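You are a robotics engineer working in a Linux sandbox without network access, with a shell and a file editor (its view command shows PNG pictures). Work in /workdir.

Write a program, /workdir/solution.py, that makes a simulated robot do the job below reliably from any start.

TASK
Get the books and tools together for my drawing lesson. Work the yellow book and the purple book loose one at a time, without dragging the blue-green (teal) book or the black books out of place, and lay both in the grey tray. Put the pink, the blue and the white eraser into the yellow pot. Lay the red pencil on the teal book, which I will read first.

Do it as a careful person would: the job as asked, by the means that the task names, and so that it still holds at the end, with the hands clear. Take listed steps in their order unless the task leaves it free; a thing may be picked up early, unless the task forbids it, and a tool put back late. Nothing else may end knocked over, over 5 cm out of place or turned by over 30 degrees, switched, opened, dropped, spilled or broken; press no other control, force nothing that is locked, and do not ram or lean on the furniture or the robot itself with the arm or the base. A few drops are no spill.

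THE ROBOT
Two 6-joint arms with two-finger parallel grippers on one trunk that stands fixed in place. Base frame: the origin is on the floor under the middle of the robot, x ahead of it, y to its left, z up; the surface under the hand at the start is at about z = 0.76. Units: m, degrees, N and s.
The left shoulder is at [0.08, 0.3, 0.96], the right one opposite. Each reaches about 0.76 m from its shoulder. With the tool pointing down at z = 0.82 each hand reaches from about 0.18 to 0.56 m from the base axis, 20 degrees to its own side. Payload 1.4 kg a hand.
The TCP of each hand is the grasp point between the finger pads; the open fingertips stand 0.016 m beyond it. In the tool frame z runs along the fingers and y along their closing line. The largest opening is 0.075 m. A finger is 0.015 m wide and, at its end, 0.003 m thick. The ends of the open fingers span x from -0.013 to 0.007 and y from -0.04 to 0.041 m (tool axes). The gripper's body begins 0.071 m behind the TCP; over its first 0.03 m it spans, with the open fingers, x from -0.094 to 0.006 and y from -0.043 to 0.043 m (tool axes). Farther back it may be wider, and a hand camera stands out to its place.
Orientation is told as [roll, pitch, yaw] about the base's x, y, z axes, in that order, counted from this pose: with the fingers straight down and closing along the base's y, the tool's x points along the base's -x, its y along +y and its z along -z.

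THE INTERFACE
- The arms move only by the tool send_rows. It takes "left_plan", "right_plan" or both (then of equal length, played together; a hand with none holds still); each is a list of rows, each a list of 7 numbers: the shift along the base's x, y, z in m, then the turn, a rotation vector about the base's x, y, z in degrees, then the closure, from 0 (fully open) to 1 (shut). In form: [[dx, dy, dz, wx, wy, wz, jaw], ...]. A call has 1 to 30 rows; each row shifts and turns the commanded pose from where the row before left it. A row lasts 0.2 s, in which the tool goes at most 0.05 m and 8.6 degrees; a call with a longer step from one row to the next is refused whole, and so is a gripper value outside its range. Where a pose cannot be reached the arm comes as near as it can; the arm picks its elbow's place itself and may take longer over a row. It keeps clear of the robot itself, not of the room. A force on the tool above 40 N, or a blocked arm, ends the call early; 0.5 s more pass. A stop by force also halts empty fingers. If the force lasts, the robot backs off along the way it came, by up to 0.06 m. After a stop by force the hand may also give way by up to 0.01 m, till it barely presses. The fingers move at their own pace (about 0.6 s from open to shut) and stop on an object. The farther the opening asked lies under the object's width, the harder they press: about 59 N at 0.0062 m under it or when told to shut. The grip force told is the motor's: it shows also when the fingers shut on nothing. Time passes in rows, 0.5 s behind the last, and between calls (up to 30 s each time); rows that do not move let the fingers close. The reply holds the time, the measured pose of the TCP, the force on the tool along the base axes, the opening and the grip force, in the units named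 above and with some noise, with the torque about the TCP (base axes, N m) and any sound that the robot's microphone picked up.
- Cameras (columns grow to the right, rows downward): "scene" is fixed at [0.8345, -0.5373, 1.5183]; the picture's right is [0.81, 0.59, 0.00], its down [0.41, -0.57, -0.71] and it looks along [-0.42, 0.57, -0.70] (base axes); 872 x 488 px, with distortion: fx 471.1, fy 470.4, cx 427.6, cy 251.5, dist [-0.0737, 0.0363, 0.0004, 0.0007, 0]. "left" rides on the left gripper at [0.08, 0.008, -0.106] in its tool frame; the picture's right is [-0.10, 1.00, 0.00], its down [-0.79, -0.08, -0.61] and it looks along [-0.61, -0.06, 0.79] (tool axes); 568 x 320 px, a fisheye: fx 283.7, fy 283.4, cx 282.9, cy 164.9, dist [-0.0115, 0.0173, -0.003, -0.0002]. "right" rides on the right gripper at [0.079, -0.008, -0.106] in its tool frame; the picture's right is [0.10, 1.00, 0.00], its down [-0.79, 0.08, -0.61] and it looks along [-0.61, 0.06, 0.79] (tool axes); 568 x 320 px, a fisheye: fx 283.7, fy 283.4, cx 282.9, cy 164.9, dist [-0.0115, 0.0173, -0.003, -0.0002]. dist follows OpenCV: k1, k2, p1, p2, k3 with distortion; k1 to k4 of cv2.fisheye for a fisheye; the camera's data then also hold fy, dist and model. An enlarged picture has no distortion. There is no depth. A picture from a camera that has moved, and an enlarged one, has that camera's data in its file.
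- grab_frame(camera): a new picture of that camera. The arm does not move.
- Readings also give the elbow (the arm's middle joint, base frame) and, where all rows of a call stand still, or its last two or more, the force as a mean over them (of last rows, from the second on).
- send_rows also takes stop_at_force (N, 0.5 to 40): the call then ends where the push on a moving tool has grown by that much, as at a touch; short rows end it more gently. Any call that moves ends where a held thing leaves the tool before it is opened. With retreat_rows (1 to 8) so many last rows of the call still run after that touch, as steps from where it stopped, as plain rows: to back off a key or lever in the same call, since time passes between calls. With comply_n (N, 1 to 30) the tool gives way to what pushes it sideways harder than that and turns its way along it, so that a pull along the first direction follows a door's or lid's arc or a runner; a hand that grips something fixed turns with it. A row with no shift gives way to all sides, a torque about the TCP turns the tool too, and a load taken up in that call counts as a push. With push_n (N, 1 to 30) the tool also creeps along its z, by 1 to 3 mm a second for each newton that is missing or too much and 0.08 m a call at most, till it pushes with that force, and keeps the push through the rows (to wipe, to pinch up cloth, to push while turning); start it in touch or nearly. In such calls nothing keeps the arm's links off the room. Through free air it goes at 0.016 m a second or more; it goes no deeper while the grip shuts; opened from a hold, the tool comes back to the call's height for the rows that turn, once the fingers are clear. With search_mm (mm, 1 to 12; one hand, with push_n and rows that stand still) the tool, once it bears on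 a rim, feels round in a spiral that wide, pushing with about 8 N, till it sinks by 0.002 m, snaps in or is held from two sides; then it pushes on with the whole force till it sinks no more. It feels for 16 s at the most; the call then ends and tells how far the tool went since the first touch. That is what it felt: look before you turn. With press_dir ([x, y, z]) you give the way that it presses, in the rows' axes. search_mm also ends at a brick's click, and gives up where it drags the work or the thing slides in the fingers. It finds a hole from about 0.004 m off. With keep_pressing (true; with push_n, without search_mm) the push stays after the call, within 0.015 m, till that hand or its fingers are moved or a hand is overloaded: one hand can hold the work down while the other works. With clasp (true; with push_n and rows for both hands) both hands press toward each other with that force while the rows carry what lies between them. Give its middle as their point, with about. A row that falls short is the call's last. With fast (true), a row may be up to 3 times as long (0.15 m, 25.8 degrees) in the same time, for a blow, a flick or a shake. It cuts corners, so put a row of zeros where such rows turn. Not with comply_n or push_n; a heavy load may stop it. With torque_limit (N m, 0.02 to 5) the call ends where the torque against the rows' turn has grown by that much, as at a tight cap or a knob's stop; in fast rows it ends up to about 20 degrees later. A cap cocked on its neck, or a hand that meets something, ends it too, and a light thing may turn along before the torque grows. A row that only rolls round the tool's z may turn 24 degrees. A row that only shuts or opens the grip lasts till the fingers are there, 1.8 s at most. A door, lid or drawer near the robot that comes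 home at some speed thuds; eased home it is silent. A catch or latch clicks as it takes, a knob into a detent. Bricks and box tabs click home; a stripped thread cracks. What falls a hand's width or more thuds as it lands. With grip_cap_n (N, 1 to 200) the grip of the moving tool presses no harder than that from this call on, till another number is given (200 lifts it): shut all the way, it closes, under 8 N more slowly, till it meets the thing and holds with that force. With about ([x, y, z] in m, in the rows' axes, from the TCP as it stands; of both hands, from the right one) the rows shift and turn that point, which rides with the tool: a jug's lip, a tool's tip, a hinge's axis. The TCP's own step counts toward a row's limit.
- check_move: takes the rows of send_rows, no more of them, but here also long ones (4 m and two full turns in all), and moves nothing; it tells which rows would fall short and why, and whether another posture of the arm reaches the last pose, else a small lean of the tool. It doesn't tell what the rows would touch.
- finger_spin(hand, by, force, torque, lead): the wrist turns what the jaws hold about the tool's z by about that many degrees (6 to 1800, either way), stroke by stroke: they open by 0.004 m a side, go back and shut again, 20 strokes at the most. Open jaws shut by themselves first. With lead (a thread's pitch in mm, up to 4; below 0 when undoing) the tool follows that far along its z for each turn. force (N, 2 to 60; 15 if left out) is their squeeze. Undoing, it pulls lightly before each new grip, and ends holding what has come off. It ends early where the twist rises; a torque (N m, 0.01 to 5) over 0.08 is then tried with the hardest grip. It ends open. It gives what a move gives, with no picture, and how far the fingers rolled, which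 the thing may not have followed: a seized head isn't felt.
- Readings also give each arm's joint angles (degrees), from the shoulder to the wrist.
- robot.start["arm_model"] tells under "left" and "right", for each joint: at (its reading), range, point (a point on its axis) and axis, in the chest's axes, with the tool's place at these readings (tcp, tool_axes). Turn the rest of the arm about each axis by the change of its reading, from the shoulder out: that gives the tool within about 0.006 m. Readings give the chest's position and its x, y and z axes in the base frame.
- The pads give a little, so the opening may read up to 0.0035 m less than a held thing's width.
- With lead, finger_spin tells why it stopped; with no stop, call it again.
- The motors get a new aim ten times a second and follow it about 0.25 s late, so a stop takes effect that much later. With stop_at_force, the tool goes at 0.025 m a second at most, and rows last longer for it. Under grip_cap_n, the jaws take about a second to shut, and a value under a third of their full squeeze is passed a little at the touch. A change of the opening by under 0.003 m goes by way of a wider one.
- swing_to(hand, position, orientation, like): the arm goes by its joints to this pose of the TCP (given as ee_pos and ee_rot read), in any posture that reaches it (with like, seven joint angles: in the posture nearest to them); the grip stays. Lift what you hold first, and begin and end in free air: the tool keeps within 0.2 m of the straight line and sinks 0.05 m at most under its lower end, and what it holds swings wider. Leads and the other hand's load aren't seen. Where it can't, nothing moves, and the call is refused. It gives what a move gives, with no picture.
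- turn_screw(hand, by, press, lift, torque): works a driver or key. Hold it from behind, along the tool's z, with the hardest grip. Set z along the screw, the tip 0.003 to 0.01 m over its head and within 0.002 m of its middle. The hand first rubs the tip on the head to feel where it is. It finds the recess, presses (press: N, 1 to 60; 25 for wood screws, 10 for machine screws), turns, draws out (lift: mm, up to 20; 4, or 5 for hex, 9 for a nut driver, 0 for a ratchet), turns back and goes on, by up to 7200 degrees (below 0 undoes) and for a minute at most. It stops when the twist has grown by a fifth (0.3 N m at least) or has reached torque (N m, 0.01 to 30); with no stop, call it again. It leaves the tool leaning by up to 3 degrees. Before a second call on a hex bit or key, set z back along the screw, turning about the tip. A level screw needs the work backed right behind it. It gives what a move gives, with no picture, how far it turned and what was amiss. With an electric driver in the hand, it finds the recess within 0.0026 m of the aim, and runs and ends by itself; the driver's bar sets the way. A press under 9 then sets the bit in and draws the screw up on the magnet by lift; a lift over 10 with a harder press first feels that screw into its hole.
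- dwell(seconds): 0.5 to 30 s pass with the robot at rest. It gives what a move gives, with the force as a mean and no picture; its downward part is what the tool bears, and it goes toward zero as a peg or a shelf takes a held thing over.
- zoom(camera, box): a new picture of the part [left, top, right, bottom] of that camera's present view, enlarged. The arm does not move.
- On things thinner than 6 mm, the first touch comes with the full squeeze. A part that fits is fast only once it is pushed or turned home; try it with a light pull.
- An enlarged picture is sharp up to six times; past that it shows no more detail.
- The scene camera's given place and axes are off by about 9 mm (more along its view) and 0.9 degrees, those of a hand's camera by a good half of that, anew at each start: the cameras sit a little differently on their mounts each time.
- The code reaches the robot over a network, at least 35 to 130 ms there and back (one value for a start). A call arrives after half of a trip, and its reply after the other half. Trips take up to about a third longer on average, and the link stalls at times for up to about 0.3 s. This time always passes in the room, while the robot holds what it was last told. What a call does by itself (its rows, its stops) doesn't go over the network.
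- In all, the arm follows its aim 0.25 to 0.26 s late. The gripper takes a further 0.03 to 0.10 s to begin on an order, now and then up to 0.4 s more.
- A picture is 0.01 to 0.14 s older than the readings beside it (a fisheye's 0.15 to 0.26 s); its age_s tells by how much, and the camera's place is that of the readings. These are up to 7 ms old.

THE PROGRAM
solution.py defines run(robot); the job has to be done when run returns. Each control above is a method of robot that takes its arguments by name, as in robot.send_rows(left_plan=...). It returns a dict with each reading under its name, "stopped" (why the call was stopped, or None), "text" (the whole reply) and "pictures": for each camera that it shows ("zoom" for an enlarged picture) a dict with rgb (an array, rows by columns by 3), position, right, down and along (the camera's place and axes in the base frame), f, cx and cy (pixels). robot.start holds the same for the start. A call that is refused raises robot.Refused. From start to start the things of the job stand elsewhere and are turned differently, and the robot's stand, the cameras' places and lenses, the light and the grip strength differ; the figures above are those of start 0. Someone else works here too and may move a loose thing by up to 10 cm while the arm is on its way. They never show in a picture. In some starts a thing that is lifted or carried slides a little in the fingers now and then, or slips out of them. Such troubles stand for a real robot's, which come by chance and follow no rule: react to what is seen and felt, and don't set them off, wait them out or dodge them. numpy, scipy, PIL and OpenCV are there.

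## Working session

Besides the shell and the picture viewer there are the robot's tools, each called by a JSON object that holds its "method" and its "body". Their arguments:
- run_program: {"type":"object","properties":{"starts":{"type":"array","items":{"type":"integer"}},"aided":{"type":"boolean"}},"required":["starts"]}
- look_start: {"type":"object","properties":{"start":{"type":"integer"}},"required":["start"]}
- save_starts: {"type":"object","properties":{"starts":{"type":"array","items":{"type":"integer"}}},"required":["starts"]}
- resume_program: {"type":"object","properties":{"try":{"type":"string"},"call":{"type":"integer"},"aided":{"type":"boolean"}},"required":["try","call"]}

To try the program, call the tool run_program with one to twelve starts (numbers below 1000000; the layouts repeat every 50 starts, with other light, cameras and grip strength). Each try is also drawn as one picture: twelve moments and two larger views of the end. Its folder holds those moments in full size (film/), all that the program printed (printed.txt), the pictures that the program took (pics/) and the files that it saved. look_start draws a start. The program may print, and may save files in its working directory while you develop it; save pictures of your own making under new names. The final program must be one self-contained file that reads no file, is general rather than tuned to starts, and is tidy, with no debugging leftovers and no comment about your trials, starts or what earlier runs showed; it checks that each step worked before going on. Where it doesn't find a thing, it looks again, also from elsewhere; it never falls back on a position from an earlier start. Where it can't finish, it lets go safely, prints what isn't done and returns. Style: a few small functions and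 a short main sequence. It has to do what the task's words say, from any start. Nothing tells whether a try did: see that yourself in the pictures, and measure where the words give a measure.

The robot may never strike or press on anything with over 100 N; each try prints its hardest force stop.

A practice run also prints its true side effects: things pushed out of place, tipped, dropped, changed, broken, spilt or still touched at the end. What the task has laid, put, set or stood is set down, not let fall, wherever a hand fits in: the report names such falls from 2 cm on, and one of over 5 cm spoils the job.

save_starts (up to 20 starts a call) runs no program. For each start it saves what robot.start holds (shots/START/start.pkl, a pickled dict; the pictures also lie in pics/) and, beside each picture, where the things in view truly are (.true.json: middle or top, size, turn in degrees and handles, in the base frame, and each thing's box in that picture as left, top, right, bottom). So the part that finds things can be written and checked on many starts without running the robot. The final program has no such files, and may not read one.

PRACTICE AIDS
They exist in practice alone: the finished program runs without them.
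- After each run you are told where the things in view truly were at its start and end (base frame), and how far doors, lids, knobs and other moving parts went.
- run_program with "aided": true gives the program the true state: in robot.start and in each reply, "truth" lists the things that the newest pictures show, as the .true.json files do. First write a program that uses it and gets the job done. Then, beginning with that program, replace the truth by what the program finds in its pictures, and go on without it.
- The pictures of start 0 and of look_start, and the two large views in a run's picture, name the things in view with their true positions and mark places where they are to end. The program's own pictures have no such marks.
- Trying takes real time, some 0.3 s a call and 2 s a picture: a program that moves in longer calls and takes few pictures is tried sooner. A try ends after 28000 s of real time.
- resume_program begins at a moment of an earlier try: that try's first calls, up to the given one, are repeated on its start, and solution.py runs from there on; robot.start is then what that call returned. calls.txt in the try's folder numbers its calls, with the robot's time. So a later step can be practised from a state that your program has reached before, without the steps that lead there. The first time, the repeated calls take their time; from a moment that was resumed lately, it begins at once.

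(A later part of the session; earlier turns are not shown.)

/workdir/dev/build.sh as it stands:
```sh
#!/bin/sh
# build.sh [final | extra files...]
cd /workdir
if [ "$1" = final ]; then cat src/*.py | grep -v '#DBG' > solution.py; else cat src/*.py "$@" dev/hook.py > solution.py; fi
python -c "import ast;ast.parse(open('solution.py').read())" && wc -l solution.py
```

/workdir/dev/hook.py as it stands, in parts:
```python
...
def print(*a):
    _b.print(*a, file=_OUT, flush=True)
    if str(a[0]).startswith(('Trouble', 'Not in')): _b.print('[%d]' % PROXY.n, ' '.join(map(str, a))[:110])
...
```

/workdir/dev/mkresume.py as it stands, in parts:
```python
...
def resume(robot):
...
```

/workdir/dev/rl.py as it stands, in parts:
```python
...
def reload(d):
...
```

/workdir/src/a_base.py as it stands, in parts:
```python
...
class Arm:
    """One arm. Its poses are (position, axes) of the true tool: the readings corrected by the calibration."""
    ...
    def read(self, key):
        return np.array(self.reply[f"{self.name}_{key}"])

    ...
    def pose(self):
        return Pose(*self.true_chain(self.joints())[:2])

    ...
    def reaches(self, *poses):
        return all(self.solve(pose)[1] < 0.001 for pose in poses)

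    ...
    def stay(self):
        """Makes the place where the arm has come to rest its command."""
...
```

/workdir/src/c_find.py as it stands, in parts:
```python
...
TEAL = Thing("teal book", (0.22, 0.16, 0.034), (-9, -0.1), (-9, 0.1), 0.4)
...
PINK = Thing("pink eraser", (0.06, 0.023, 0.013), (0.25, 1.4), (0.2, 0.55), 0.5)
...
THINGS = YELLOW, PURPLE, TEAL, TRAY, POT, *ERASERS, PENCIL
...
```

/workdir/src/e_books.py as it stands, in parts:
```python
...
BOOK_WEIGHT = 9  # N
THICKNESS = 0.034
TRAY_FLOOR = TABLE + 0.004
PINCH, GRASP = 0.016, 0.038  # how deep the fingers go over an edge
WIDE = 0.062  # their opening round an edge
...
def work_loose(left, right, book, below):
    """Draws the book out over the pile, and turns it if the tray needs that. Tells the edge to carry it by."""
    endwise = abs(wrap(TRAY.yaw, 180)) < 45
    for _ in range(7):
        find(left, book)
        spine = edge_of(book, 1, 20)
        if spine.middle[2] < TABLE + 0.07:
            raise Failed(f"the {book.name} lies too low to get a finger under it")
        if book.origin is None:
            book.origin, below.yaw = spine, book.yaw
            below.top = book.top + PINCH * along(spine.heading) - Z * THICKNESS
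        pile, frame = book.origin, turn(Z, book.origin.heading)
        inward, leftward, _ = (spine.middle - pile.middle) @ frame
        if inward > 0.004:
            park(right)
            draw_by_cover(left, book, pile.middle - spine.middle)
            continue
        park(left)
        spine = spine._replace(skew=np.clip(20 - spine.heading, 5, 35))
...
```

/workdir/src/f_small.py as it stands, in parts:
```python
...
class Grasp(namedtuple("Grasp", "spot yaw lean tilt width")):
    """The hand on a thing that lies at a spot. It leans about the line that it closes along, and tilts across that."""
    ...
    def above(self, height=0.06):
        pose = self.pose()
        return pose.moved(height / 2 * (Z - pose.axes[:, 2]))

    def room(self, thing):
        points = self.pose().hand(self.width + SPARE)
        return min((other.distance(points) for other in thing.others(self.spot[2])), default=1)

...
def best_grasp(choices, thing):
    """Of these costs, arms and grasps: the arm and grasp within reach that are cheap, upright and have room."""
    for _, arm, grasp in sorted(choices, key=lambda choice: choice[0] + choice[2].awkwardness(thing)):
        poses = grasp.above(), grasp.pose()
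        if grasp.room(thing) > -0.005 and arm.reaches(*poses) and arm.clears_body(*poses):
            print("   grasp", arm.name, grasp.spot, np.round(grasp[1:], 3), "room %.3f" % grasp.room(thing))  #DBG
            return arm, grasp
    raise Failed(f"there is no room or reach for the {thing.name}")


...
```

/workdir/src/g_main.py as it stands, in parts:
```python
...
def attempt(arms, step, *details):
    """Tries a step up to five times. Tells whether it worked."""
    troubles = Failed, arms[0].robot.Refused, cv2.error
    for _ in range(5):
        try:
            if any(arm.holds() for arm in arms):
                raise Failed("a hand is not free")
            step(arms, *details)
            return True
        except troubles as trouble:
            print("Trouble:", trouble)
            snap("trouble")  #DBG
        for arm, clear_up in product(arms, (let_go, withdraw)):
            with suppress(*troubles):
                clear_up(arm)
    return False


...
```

```bash
cd /workdir && cat dev/mkresume.py; cat dev/hook.py; sed -n 195,262p runs/027_start189/calls.txt | cut -c1-100; cat runs/027_start189/printed.txt; ls runs/027_start189/pics | tr '\n' ' '
```

```text
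# mkresume.py run call  -> /tmp/resume.py : defines resume(robot) -> arms with the state of that moment
import sys,pickle,numpy as np
d,n=sys.argv[1],int(sys.argv[2]);L=pickle.load(open(d+'/log.pkl','rb'));i=-1;cal={};th={};last=None;op={'left':0,'right':0};cmd={};first={}
for k,a,r in L:
    if k=='note':
        if 'cal' in a: cal[a['cal'][0]]=[x.tolist() for x in a['cal'][1:]]
        if 'seen' in a and a['seen'][1]>.36: th[a['seen'][0]]=(a['seen'][2].tolist(),float(a['seen'][3]));first.setdefault(a['seen'][0],th[a['seen'][0]])
        if 'command' in a: cmd[a['command'][0]]=a['command'][1].tolist()
        continue
    i+=1
    if i>n:break
    if 'left_ee_pos' in r:last={x:y for x,y in r.items() if x.startswith(('left_','right_'))}
    for h in op:
        if k=='send_rows' and h+'_plan' in a: op[h]=(1-a[h+'_plan'][-1][6])*.075
S={k:L[0][2][k] for k in('arm_model','chest position')};S.update(last)
sc={k:v for k,v in L[0][2]['pictures']['scene'].items() if k!='rgb'}
open('/tmp/resume.py','w').write(f'''

def resume(robot):
    from numpy import array
    robot.start = dict({S!r}, pictures=dict(scene=dict({sc!r}, rgb=np.zeros((488, 872, 3)))))
    arms = Arm(robot, "left"), Arm(robot, "right"); robot.rows = 0; robot.last = robot.start
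    for a in arms:
        a.zero, a.mount, a.shift = map(np.array, {cal!r}[a.name]); a.opening = {op!r}[a.name]; a.command = np.array({cmd!r}.get(a.name, a.command))
    for t in THINGS:
        for src in {first!r}, {th!r}:
            if t.name in src:
                t.top, t.yaw = np.array(src[t.name][0]), src[t.name][1]
                if t in (YELLOW, PURPLE) and t.origin is None:
                    t.origin = edge_of(t, 1, 20); b = THINGS[THINGS.index(t) + 1]; b.top, b.yaw = t.top + [.016, 0, -.034], t.yaw
    return arms
''')


# ======================= dev logging =======================
import pickle as _pk, traceback as _tb, time as _tm
np.set_printoptions(precision=3, suppress=True, linewidth=200)
import builtins as _b
_OUT = open('out.txt', 'w')
def print(*a):
    _b.print(*a, file=_OUT, flush=True)
    if str(a[0]).startswith(('Trouble', 'Not in')): _b.print('[%d]' % PROXY.n, ' '.join(map(str, a))[:110])
LOG = []; TRUTH = {}; SHOWN = {}; SNAPS = []
SNAP = globals().get('SNAP', 0)
_NM = {'tray': 'drawing tray', 'pot': 'pencil pot', 'pink eraser': 'big eraser', 'blue eraser': 'small eraser', 'white eraser': 'eraser', 'red pencil': 'two B pencil'}
def _truth(r):
    T = r.get('truth', []); books = [t for t in T if t['name'] == 'book' and t['size'][2] > .23]
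    for t in T:
        for k, v in _NM.items():
            if t['name'] == v: TRUTH[k] = t
        if t['name'] == 'book' and t['size'][2] < .225 and t['centre'][2] > .83: TRUTH['teal book'] = t
    if len(books) == 2 and 'yellow book' not in TRUTH: TRUTH['purple book'], TRUTH['yellow book'] = sorted(books, key=lambda t: t['centre'][2])
    elif len(books) == 2:
        d = lambda t, k: np.linalg.norm(np.subtract(t['centre'], TRUTH[k]['centre']))
        if min(d(books[0], 'yellow book'), d(books[1], 'purple book')) > min(d(books[1], 'yellow book'), d(books[0], 'purple book')): books.reverse()
        TRUTH['yellow book'], TRUTH['purple book'] = books
class _Proxy:
    def __init__(s, r): s._r = r; s.start = r.start; s.Refused = r.Refused; LOG.append(('start', {}, r.start)); s.n = 0; s.last = r.start; _truth(r.start); SHOWN.update(TRUTH); s.hand = 'right'
    def __getattr__(s, k):
        def f(**a):
            if s.n > 600: raise SystemExit('dev cap')
            r = getattr(s._r, k)(**a); LOG.append((k, a, r)); s.n += 1; _truth(r)
            if 'left_ee_pos' in r: s.last = r
            if k == 'send_rows': s.hand = 'left' if 'left_plan' in a else 'right'; s.rows = len(a[s.hand + '_plan'])
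            odd = [l[:200] for l in r['text'].split('\n') if not l.startswith(('left_', 'right_', 'chest', 't:', 'stops so', 'taken', 'zoom', 'grip')) and 'allow' not in l and 'times; it has' not in l]
            if odd and k != 'zoom' and (k != 'check_move' or 'short' in r['text']): print('  !', s.n, k, odd)
            return r
        return f
def note(**a): LOG.append(('note', a, {}))
def seen(thing, score, top, n):
    t = TRUTH.get(thing.name); ok = score > thing.least; p = thing.top if ok else top
    note(seen=(thing.name, score, p, thing.yaw), n=n)
    print('   [%d] %s %s %.2f' % (PROXY.n, 'seen' if ok else 'NOT SEEN', thing.name + ' SIDE' * (n < 0), score), p, round(thing.yaw, 1), '' if t is None else 'err %s' % ((p - np.r_[t['centre'][:2], t['foot_top_z'][1]]) * 1000).round())
def snap(label, picture=True):
    r = PROXY.last; h = PROXY.hand; o = '   [%d] %s rows %d w %.4f f %s' % (PROXY.n, label, PROXY.rows, r[h + '_grip_width'], r[h + '_contact_force'])
    if SNAP and picture:
        v = View(PROXY.start['pictures']['scene']); p = np.array(r[h + '_ee_pos']); u = v.pixels(p); k = int(SNAP * 470 / np.linalg.norm(p - v.position))
        x, y = int(np.clip(u[0], k, 871 - k)), int(np.clip(u[1], k * .75, 487 - k * .75))
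        im = PROXY.zoom(camera='scene', box=[x - k, y - int(k * .75), x + k, y + int(k * .75)])['pictures']['zoom']['rgb']
        im = cv2.resize((255 * (im[..., ::-1] / 255.) ** .6).astype('uint8'), (360, 270), interpolation=cv2.INTER_AREA); cv2.putText(im, '%d %s' % (PROXY.n, label[:12]), (3, 14), 0, .5, (0, 255, 0), 1); SNAPS.append(im)
    for k, t in TRUTH.items():
        if k in SHOWN and np.abs(np.subtract(t['centre'], SHOWN[k]['centre'])).max() > .0015: o += ' | %s %s %s' % (k, t['centre'], t['foot_top_z']); SHOWN[k] = t
        SHOWN.setdefault(k, t)
    print(o)
_run = run
def run(robot):
    global PROXY
    PROXY = _Proxy(robot)
    try: _run(PROXY)
    finally:
        _pk.dump(LOG, open('log.pkl', 'wb')); print('cpu', round(_tm.process_time()))
        for n in range(0, len(SNAPS), 20):
            ims = SNAPS[n:n + 20]; ims += [ims[0] * 0] * (-len(ims) % 5); cv2.imwrite('snaps%d.png' % (n // 20), np.vstack([np.hstack(ims[i:i + 5]) for i in range(0, len(ims), 5)]))
195 377.5 s send_rows
196 378.5 s dwell
197 378.6 s grab_frame
198 381.4 s send_rows
199 382.4 s dwell
200 382.5 s grab_frame
201 385.9 s send_rows
202 386.9 s dwell
203 387.0 s grab_frame
204 388.0 s check_move
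205 391.2 s send_rows
206 392.2 s dwell
207 392.4 s grab_frame
208 394.3 s send_rows
209 401.0 s send_rows
210 405.2 s send_rows
211 406.2 s dwell
212 406.3 s grab_frame
213 409.1 s send_rows
214 410.1 s dwell
215 410.2 s grab_frame
216 413.6 s send_rows
217 414.7 s dwell
218 414.7 s grab_frame
219 417.8 s send_rows
220 418.9 s dwell
221 418.9 s grab_frame
222 423.1 s send_rows
223 424.1 s dwell
224 424.2 s grab_frame
225 425.3 s check_move
226 430.3 s send_rows
227 431.4 s dwell
228 431.4 s grab_frame
229 433.4 s send_rows
230 435.6 s send_rows
231 442.3 s send_rows
232 443.4 s send_rows
233 447.6 s send_rows
234 448.6 s dwell
235 448.7 s grab_frame
236 451.5 s send_rows
237 452.6 s dwell
238 452.6 s grab_frame
239 456.1 s send_rows
240 457.1 s dwell
241 457.2 s grab_frame
242 458.3 s check_move
243 461.1 s send_rows
244 462.1 s dwell
245 462.2 s grab_frame
246 464.2 s send_rows
247 465.3 s send_rows
248 467.1 s send_rows
249 468.3 s send_rows
250 471.4 s send_rows
251 473.2 s send_rows
252 475.0 s send_rows
253 476.9 s send_rows
254 483.6 s send_rows
255 484.4 s send_rows
256 488.0 s send_rows
257 489.0 s dwell
258 489.1 s grab_frame
259 491.9 s send_rows
260 492.9 s dwell
261 493.0 s grab_frame
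262 496.4 s send_rows
Trouble: the pink eraser has moved
Trouble: the pink eraser has moved
Trouble: the pink eraser is not in the fingers
Trouble: the pink eraser is not to be seen
Trouble: the pink eraser is not to be seen
Not in its place: pink eraser
000_left.json 000_left.png 000_right.json 000_right.png 000_scene.json 000_scene.png 005_left.json 005_left.png 008_left.json 008_left.png 012_left.json 012_left.png 015_left.json 015_left.png 019_left.json 019_left.png 023_left.json 023_left.png 027_left.json 027_left.png 031_left.json 031_left.png 034_left.json 034_left.png 041_right.json 041_right.png 044_right.json 044_right.png 048_right.json 048_right.png 052_right.json 052_right.png 055_right.json 055_right.png 059_right.json 059_right.png 063_right.json 063_right.png 066_right.json 066_right.png 070_right.json 070_right.png 073_right.json 073_right.png 079_right.json 079_right.png 082_right.json 082_right.png 086_left.json 086_left.png 089_left.json 089_left.png 106_left.json 106_left.png 109_left.json 109_left.png 127_left.json 127_left.png 131_left.json 131_left.png 152_right.json 152_right.png 156_right.json 156_right.png 159_right.json 159_right.png 162_right.json 162_right.png 166_left.json 166_left.png 169_left.json 169_left.png 184_left.json 184_left.png 187_left.json 187_left.png 203_left.json 203_left.png 206_left.json 206_left.png 226_right.json 226_right.png 229_right.json 229_right.png 233_right.json 233_right.png 236_right.json 236_right.png 239_right.json 239_right.png 243_right.json 243_right.png 249_right.json 249_right.png 252_right.json 252_right.png 255_right.json 255_right.png 259_right.json 259_right.png 262_right.json 262_right.png 266_right.json 266_right.png 274_right.json 274_right.png 277_right.json 277_right.png 280_right.json 280_right.png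 284_right.json 284_right.png 298_right.json 298_right.png 302_right.json 302_right.png 305_right.json 305_right.png 308_right.json 308_right.png 311_right.json 311_right.png 314_right.json 314_right.png 317_right.json 317_right.png 321_right.json 321_right.png 324_right.json 324_right.png 327_right.json 327_right.png 330_right.json 330_right.png 333_right.json 333_right.png 336_right.json 336_right.png 339_right.json 339_right.png 343_right.json 343_right.png 346_right.json 346_right.png 349_right.json 349_right.png 354_right.json 354_right.png 357_right.json 357_right.png 361_right.json 361_right.png 364_right.json 364_right.png 367_right.json 367_right.png 370_right.json 370_right.png 373_right.json 373_right.png 376_right.json 376_right.png 379_right.json 379_right.png 383_right.json 383_right.png 386_right.json 386_right.png 389_right.json 389_right.png 392_right.json 392_right.png 395_right.json 395_right.png 398_right.json 398_right.png 401_right.json 401_right.png 404_right.json 404_right.png 410_right.json 410_right.png 413_right.json 413_right.png 416_right.json 416_right.png 420_right.json 420_right.png 430_right.json 430_right.png 437_right.json 437_right.png 443_right.json 443_right.png 446_right.json 446_right.png 449_right.json 449_right.png 454_right.json 454_right.png 464_right.json 464_right.png 474_right.json 474_right.png 482_left.json 482_left.png 485_left.json 485_left.png 488_left.json 488_left.png 492_left.json 492_left.png 514_left.json 514_left.png 
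```

```bash
cd /workdir; (time python dev/t13.py runs/024_start5[0-9] runs/025_start7[0-9] runs/028_*) 2>&1 | tail -24
```

```text
024_start50  | yel 0.61  2 f0.21 | tra 0.46  2 f0.26 | pot 0.46  3 f0.17 | pin 0.59  3 f0.26 | blu 0.56  3 f0.18 | whi 0.70  5 f0.26 | red 0.57  4 f0.36
024_start51  | yel 0.61  2 f0.16 | tra 0.45  3 f0.19 | pot 0.47  1 f0.16 | pin 0.74  4 f0.33 | blu 0.81  3 f0.31 | whi 0.80  3 f0.24 | red 0.56  2 f0.27
024_start54  | yel 0.57  0 f0.16 | tra 0.47  4 f0.21 | pot 0.51  2 f0.19 | pin 0.77  4 f0.27 | blu 0.79  3 f0.19 | whi 0.80  4 f0.26 | red 0.57  2 f0.28
024_start55  | yel 0.66  0 f0.17 | tra 0.48  2 f0.29 | pot 0.48  6 f0.18 | pin 0.66  1 f0.35 | blu 0.75  6 f0.28 | whi 0.80  4 f0.31 | red 0.56  7 f0.40
024_start56  | yel 0.65  2 f0.18 | tra 0.47  2 f0.27 | pot 0.46  2 f0.17 | pin 0.71  2 f0.25 | blu 0.71  6 f0.29 | whi 0.84  4 f0.36 | red 0.64  3 f0.32
024_start58  | yel 0.60  0 f0.19 | tra 0.44  8 f0.18 | pot 0.51  2 f0.24 | pin 0.76  3 f0.22 | blu 0.73  3 f0.21 | whi 0.82  2 f0.33 | red 0.63  3 f0.26
024_start59  | yel 0.64  2 f0.18 | tra 0.41  2 f0.23 | pot 0.41  2 f0.20 | pin 0.73  4 f0.23 | blu 0.69  2 f0.21 | whi 0.83  2 f0.31 | red 0.66  5 f0.32
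025_start70  | yel 0.68  2 f0.15 | tra 0.46  4 f0.26 | pot 0.51  3 f0.20 | pin 0.65  4 f0.33 | blu 0.81  6 f0.28 | whi 0.85  4 f0.25 | red 0.59  2 f0.36
025_start72  | yel 0.64  0 f0.26 | tra 0.46  1 f0.24 | pot 0.45  0 f0.21 | pin 0.71  1 f0.22 | blu 0.83  4 f0.22 | whi 0.84  3 f0.30 | red 0.53  3 f0.34
025_start73  | yel 0.59  4 f0.15 | tra 0.43  3 f0.14 | pot 0.46  2 f0.16 | pin 0.73  4 f0.32 | blu 0.86  2 f0.20 | whi 0.78  2 f0.24 | red 0.60  3 f0.26
025_start74  | yel 0.64  2 f0.21 | tra 0.43  4 f0.25 | pot 0.45  1 f0.21 | pin 0.73  4 f0.28 | blu 0.85  2 f0.21 | whi 0.89  1 f0.24 | red 0.54  9 f0.36
025_start75  | yel 0.64  2 f0.20 | tra 0.47  4 f0.26 | pot 0.49  1 f0.19 | pin 0.69  4 f0.29 | blu 0.76  4 f0.21 | whi 0.84  4 f0.29 | red 0.59  4 f0.36
025_start76  | yel 0.64  2 f0.15 | tra 0.45  3 f0.25 | pot 0.55  3 f0.23 | pin 0.69  2 f0.28 | blu 0.83  2 f0.30 | whi 0.75  2 f0.33 | red 0.51  3 f0.38
025_start77  | yel 0.65  0 f0.17 | tra 0.45  4 f0.24 | pot 0.44  1 f0.18 | pin 0.65  4 f0.32 | blu 0.78  3 f0.21 | whi 0.78  4 f0.29 | red 0.63  4 f0.31
025_start79  | yel 0.64  3 f0.18 | tra 0.46  3 f0.21 | pot 0.40  2 f0.20 | pin 0.73  1 f0.39 | blu 0.69  4 f0.21 | whi 0.84  4 f0.24 | red 0.62  2 f0.40
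028_start189 | yel 0.65  0 f0.21 | tra 0.51  2 f0.22 | pot 0.50  1 f0.16 | pin 0.74  3 f0.32 | blu 0.84  3 f0.28 | whi 0.88  3 f0.28 | red 0.62  4 f0.39

real	5m48.638s
user	5m45.086s
sys	0m2.393s
```

```bash
cd /workdir && python - <<'E'
s=open('src/g_main.py').read()
s=s.replace("up to five times","up to seven times").replace("for _ in range(5):","for _ in range(7):")
open('src/g_main.py','w').write(s)
E
grep -n "seen" runs/028_start189/out.txt | head -24
```

```text
3:   [61] seen yellow book 0.68 [0.568 0.17  0.93 ] 90.3 err [-2. -2.  0.]
4:   [61] seen tray 0.51 [ 0.67  -0.13   0.825] 173.4 err [-4. -1.  0.]
5:   [61] seen pot 0.50 [ 0.39  -0.201  0.86 ] 0 err [ 5. -2.  0.]
6:   [61] seen pink eraser 0.74 [0.43  0.008 0.773] 72.6 err [-4.  1.  0.]
7:   [61] seen blue eraser 0.84 [ 0.35  -0.412  0.771] 71.6 err [-4. -1.  0.]
8:   [61] seen white eraser 0.88 [ 0.374 -0.306  0.772] 163.7 err [-4. -1.  0.]
9:   [61] seen red pencil 0.62 [ 0.328 -0.028  0.767] 65.1 err [-2.  4.  0.]
10:   [67] seen tray 0.52 [ 0.672 -0.13   0.825] 173.6 err [-2. -1.  0.]
11:   [73] seen yellow book 0.63 [0.566 0.172 0.93 ] 90.0 err [-4.  0.  0.]
15:   [88] seen yellow book 0.71 [0.542 0.162 0.93 ] 90.6 err [-5. -3.  0.]
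19:   [104] seen yellow book 0.71 [0.534 0.122 0.93 ] 67.3 err [-5. -2.  0.]
24:   [125] seen yellow book 0.81 [ 0.704 -0.138  0.798] 174.2 err [-8. -4.  0.]
25:   [131] seen tray 0.54 [ 0.672 -0.132  0.825] 173.2 err [-2. -3.  0.]
26:   [137] seen purple book 0.72 [0.586 0.172 0.896] 90.0 err [-4. -0.  0.]
30:   [153] seen purple book 0.72 [0.558 0.164 0.896] 90.0 err [-3. -1.  0.]
34:   [171] seen purple book 0.69 [0.552 0.12  0.896] 64.7 err [-3. -1.  0.]
39:   [192] seen purple book 0.78 [ 0.718 -0.124  0.832] 8.4 err [-6. -4.  0.]
40:   [198] seen pot 0.49 [ 0.387 -0.201  0.86 ] 0 err [ 2. -2.  0.]
41:   [201] seen pink eraser 0.84 [0.434 0.008 0.773] 71.3 err [0. 1. 0.]
43:   [205] seen pink eraser 0.84 [0.435 0.008 0.773] 70.0 err [1. 1. 0.]
48:   [216] seen pot 0.38 [ 0.388 -0.201  0.86 ] 0 err [ 3. -2.  0.]
52:   [232] seen pot 0.41 [ 0.387 -0.201  0.86 ] 0 err [ 2. -2.  0.]
53:   [235] seen blue eraser 0.91 [ 0.351 -0.413  0.771] 74.0 err [-3. -2.  0.]
55:   [239] seen blue eraser 0.94 [ 0.351 -0.41   0.771] 74.0 err [-3.  1.  0.]
```

```bash
cd /workdir && python dev/mkresume.py runs/028_start189 199 && python - <<'E'
s=open('/tmp/resume.py').read()
s=s.replace("    robot.start = dict(","    now = {k: v for k, v in robot.start.items() if k.startswith(('left_', 'right_'))}\n    robot.start = dict(")
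s=s.replace("    arms = Arm(","    robot.start.update(now)\n    arms = Arm(")
s+='''
SNAP = 0.12
def run(robot):
    arms = resume(robot)
    for a in arms: a.stay()
    PINK.top = np.array([.5, .08, .773])
    print(attempt(arms, eraser_to_pot, PINK))
    attempt(arms, stand_clear)
'''
open('/tmp/resume.py','w').write(s)
E
dev/build.sh /tmp/resume.py
```

```text
1051 solution.py
```

{"method": "resume_program", "body": {"try": "027_start189", "call": 255, "aided": true}}

```text
start 189: the program ran to its end; ended at 653 s after 90 calls; force stops 0; side effects: none; picture: runs/029_start189/film.png
truly, at the start (base frame, m): book middle [0.57, 0.172, 0.913], turned 5.0 degrees; drawing tray middle [0.674, -0.129, 0.792], turned 84.0 degrees; book middle [0.59, 0.172, 0.879], turned 5.0 degrees; big eraser middle [0.434, 0.007, 0.766], turned -109.0 degrees; pencil pot middle [0.385, -0.199, 0.81], turned 52.0 degrees; eraser middle [0.378, -0.305, 0.766], turned -16.0 degrees; small eraser middle [0.354, -0.411, 0.765], turned -106.0 degrees; two B pencil middle [0.33, -0.032, 0.764], turned 66.0 degrees; book middle [0.61, 0.18, 0.845], turned 5.0 degrees; book middle [0.63, 0.176, 0.811], turned 5.0 degrees; book middle [0.63, 0.18, 0.777], turned 5.0 degrees; hard pencil middle [0.65, -0.4, 0.764], turned -8.0 degrees; soft pencil middle [0.645, -0.435, 0.764], turned 3.0 degrees; shavings drawer middle [0.716, -0.565, 0.781], slid to 0.0 (shut 0.0, open 0.05)
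truly, at the end (base frame, m): book middle [0.723, -0.137, 0.781], turned 157.0 degrees; drawing tray middle [0.675, -0.129, 0.792], turned 84.0 degrees; book middle [0.703, -0.134, 0.815], turned 121.0 degrees; big eraser middle [0.512, 0.096, 0.766], turned -110.0 degrees; pencil pot middle [0.385, -0.199, 0.81], turned 52.0 degrees; eraser middle [0.378, -0.305, 0.766], turned -16.0 degrees; small eraser middle [0.354, -0.411, 0.765], turned -106.0 degrees; two B pencil middle [0.33, -0.032, 0.764], turned 66.0 degrees; book middle [0.61, 0.18, 0.845], turned 9.0 degrees
truly, parts that move: shavings drawer slides from 0 (shut) to 50 (open) mm: 0 at the start, 0 to 0 on the way, 0 at the end; lamp head turns from -25 (shut) to 20 (open) degrees: 0 at the start, 0 to 0 on the way, 0 at the end; lamp switch turns from -10 (shut) to 10 (open) degrees: 10 at the start, 10 to 10 on the way, 10 at the end; eraser drawer slides from 0 (shut) to 320 (open) mm: 0 at the start, 0 to 0 on the way, 0 at the end
[13] Trouble: there is no room or reach for the pink eraser
[25] Trouble: there is no room or reach for the pink eraser
[37] Trouble: there is no room or reach for the pink eraser
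[49] Trouble: there is no room or reach for the pink eraser
[61] Trouble: there is no room or reach for the pink eraser
[73] Trouble: there is no room or reach for the pink eraser
[85] Trouble: there is no room or reach for the pink eraser
```

```bash
cd /workdir && head -8 runs/029_start189/out.txt; cat > dev/t22.py <<'E'
exec(open('dev/rl.py').read())
np.set_printoptions(precision=3,suppress=True,linewidth=200)
A,V,TT,S=reload('runs/028_start189')
for i,n,s,p,y in S:
    if i<200: t=[x for x in THINGS if x.name==n][0];t.top,t.yaw=p,y
arms=A['left'],A['right']
for tx in .602,.606,.61:
  TEAL.top,TEAL.yaw=np.array([tx,.172,.862]),90
  for top in [.512,.096,.773],[.498,.081,.773]:
    PINK.top,PINK.yaw=np.array(top),70
    spot=PINK.top-Z*.013;R=[]
    for arm,(skew,flip,lean,tilt) in product(arms,product((0,18,-18,90),(0,180),range(-30,61,10),(0,8,-8,16,-16,24,-24))):
        w=PINK.size[int(skew<90)]
        if skew==90 and tilt: continue
        g=Grasp(spot,70+skew+flip,lean,tilt,w);R.append((g.room(PINK),arm,g,skew))
    R.sort(key=lambda r:-r[0]);n=0
    for r,arm,g,skew in R:
        if arm.reaches(g.above(),g.pose()):
            print(tx,top,'%.3f'%r,arm.name,skew,g[1:]);n+=1
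            if n>3:break
E
python dev/t22.py
```

```text
   [10] seen pot 0.53 [ 0.387 -0.201  0.86 ] 0 err [ 2. -2.  0.]
   [13] seen pink eraser 0.54 [0.51  0.096 0.773] 70.0 err [-2.  0.  0.]
Trouble: there is no room or reach for the pink eraser
   [13] trouble rows 14 w 0.0000 f [0.5, -0.3, 0.0]
   [22] seen pot 0.50 [ 0.387 -0.201  0.86 ] 0 err [ 2. -2.  0.]
   [25] seen pink eraser 0.54 [0.51  0.097 0.773] 70.0 err [-2.  1.  0.]
Trouble: there is no room or reach for the pink eraser
   [25] trouble rows 14 w 0.0000 f [-2.3, -2.8, -0.8]
0.602 [0.512, 0.096, 0.773] -0.010 left -18 (52, 60, -24, np.float64(0.023))
0.602 [0.512, 0.096, 0.773] -0.010 right -18 (52, 60, -24, np.float64(0.023))
0.602 [0.512, 0.096, 0.773] -0.010 left 90 (340, 60, 0, np.float64(0.06))
0.602 [0.512, 0.096, 0.773] -0.010 right 90 (340, 60, 0, np.float64(0.06))
0.602 [0.498, 0.081, 0.773] 0.004 left -18 (52, 60, -24, np.float64(0.023))
0.602 [0.498, 0.081, 0.773] 0.004 right -18 (52, 60, -24, np.float64(0.023))
0.602 [0.498, 0.081, 0.773] 0.004 left 90 (340, 60, 0, np.float64(0.06))
0.602 [0.498, 0.081, 0.773] 0.004 right 90 (340, 60, 0, np.float64(0.06))
0.606 [0.512, 0.096, 0.773] -0.006 left -18 (52, 60, -24, np.float64(0.023))
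0.606 [0.512, 0.096, 0.773] -0.006 right -18 (52, 60, -24, np.float64(0.023))
0.606 [0.512, 0.096, 0.773] -0.006 left 90 (340, 60, 0, np.float64(0.06))
0.606 [0.512, 0.096, 0.773] -0.006 right 90 (340, 60, 0, np.float64(0.06))
0.606 [0.498, 0.081, 0.773] 0.008 left -18 (52, 60, -24, np.float64(0.023))
0.606 [0.498, 0.081, 0.773] 0.008 right -18 (52, 60, -24, np.float64(0.023))
0.606 [0.498, 0.081, 0.773] 0.008 left 90 (340, 60, 0, np.float64(0.06))
0.606 [0.498, 0.081, 0.773] 0.008 right 90 (340, 60, 0, np.float64(0.06))
0.61 [0.512, 0.096, 0.773] -0.002 left -18 (52, 60, -24, np.float64(0.023))
0.61 [0.512, 0.096, 0.773] -0.002 right -18 (52, 60, -24, np.float64(0.023))
0.61 [0.512, 0.096, 0.773] -0.002 left 90 (340, 60, 0, np.float64(0.06))
0.61 [0.512, 0.096, 0.773] -0.002 right 90 (340, 60, 0, np.float64(0.06))
0.61 [0.498, 0.081, 0.773] 0.012 left -18 (52, 60, -24, np.float64(0.023))
0.61 [0.498, 0.081, 0.773] 0.012 right -18 (52, 60, -24, np.float64(0.023))
0.61 [0.498, 0.081, 0.773] 0.012 left 90 (340, 60, 0, np.float64(0.06))
0.61 [0.498, 0.081, 0.773] 0.012 right 90 (340, 60, 0, np.float64(0.06))
```

```bash
cd /workdir && python - <<'E'
s=open('src/e_books.py').read()
s=s.replace("THICKNESS = 0.034\n","THICKNESS = 0.034\nOVERHANG = 0.02  # of a book on the pile over the one below it\n")
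s=s.replace("below.top = book.top + PINCH * along","below.top = book.top + OVERHANG * along")
open('src/e_books.py','w').write(s)
s=open('src/f_small.py').read()
s=s.replace("grasp.room(thing) > -0.005","grasp.room(thing) > -0.015")
open('src/f_small.py','w').write(s)
for f in '/tmp/resume.py','dev/mkresume.py':
    s=open(f).read().replace('[.016, 0, -.034]','[.02, 0, -.034]');open(f,'w').write(s)
E
dev/build.sh /tmp/resume.py
```

```text
1052 solution.py
```

{"method": "resume_program", "body": {"try": "027_start189", "call": 255, "aided": true}}

```text
start 189: the program ran to its end; ended at 595 s after 72 calls; force stops 0; side effects: none; picture: runs/030_start189/film.png
truly, at the start (base frame, m): book middle [0.57, 0.172, 0.913], turned 5.0 degrees; drawing tray middle [0.674, -0.129, 0.792], turned 84.0 degrees; book middle [0.59, 0.172, 0.879], turned 5.0 degrees; big eraser middle [0.434, 0.007, 0.766], turned -109.0 degrees; pencil pot middle [0.385, -0.199, 0.81], turned 52.0 degrees; eraser middle [0.378, -0.305, 0.766], turned -16.0 degrees; small eraser middle [0.354, -0.411, 0.765], turned -106.0 degrees; two B pencil middle [0.33, -0.032, 0.764], turned 66.0 degrees; book middle [0.61, 0.18, 0.845], turned 5.0 degrees; book middle [0.63, 0.176, 0.811], turned 5.0 degrees; book middle [0.63, 0.18, 0.777], turned 5.0 degrees; hard pencil middle [0.65, -0.4, 0.764], turned -8.0 degrees; soft pencil middle [0.645, -0.435, 0.764], turned 3.0 degrees; shavings drawer middle [0.716, -0.565, 0.781], slid to 0.0 (shut 0.0, open 0.05)
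truly, at the end (base frame, m): book middle [0.723, -0.137, 0.781], turned 157.0 degrees; drawing tray middle [0.675, -0.129, 0.792], turned 84.0 degrees; book middle [0.703, -0.134, 0.815], turned 121.0 degrees; big eraser middle [0.387, -0.2, 0.771], turned -162.0 degrees; pencil pot middle [0.385, -0.199, 0.81], turned 52.0 degrees; eraser middle [0.378, -0.305, 0.766], turned -16.0 degrees; small eraser middle [0.354, -0.411, 0.765], turned -106.0 degrees; two B pencil middle [0.33, -0.032, 0.764], turned 66.0 degrees; book middle [0.617, 0.18, 0.845], turned 7.0 degrees
truly, parts that move: shavings drawer slides from 0 (shut) to 50 (open) mm: 0 at the start, 0 to 0 on the way, 0 at the end; pencil drawer slides from 0 (shut) to 320 (open) mm: 0 at the start, 0 to 0 on the way, 0 at the end; instrument drawer slides from 0 (shut) to 320 (open) mm: 0 at the start, 0 to 0 on the way, 0 at the end
```

```bash
cd /workdir; dev/build.sh final; awk 'length>120' solution.py; grep -n "snap\|note(\|seen(" solution.py; python -m pyflakes solution.py 2>&1 | head; cp solution.py /tmp/solution_031.py; cat dev/end.py
```

```text
941 solution.py
python3.13: No module named pyflakes
import sys,glob,cv2,numpy as np
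T=[]
for d in sys.argv[1:]:
    r=cv2.imread(sorted(glob.glob(d+'/pics/*_right.png'))[-1]);s=cv2.imread(sorted(glob.glob(d+'/film/*.png'))[-1])
    g=lambda im,p:(255*np.clip(im/np.percentile(im,99),0,1)**p).astype('uint8')
    r=cv2.resize(g(cv2.GaussianBlur(r[:210,180:390],(0,0),1),.5),(250,250));h,w=s.shape[:2];s=cv2.resize(g(s[int(h*.35):,int(w*.1):int(w*.95)],.6),(560,250),interpolation=cv2.INTER_AREA)
    t=np.hstack([r,s]);cv2.putText(t,d.split('start')[1],(255,22),0,.8,(0,255,0),2);T.append(t)
T+=[T[0]*0]*(len(T)%2);cv2.imwrite('/tmp/end.png',np.vstack([np.hstack(T[i:i+2]) for i in range(0,len(T),2)]))
```

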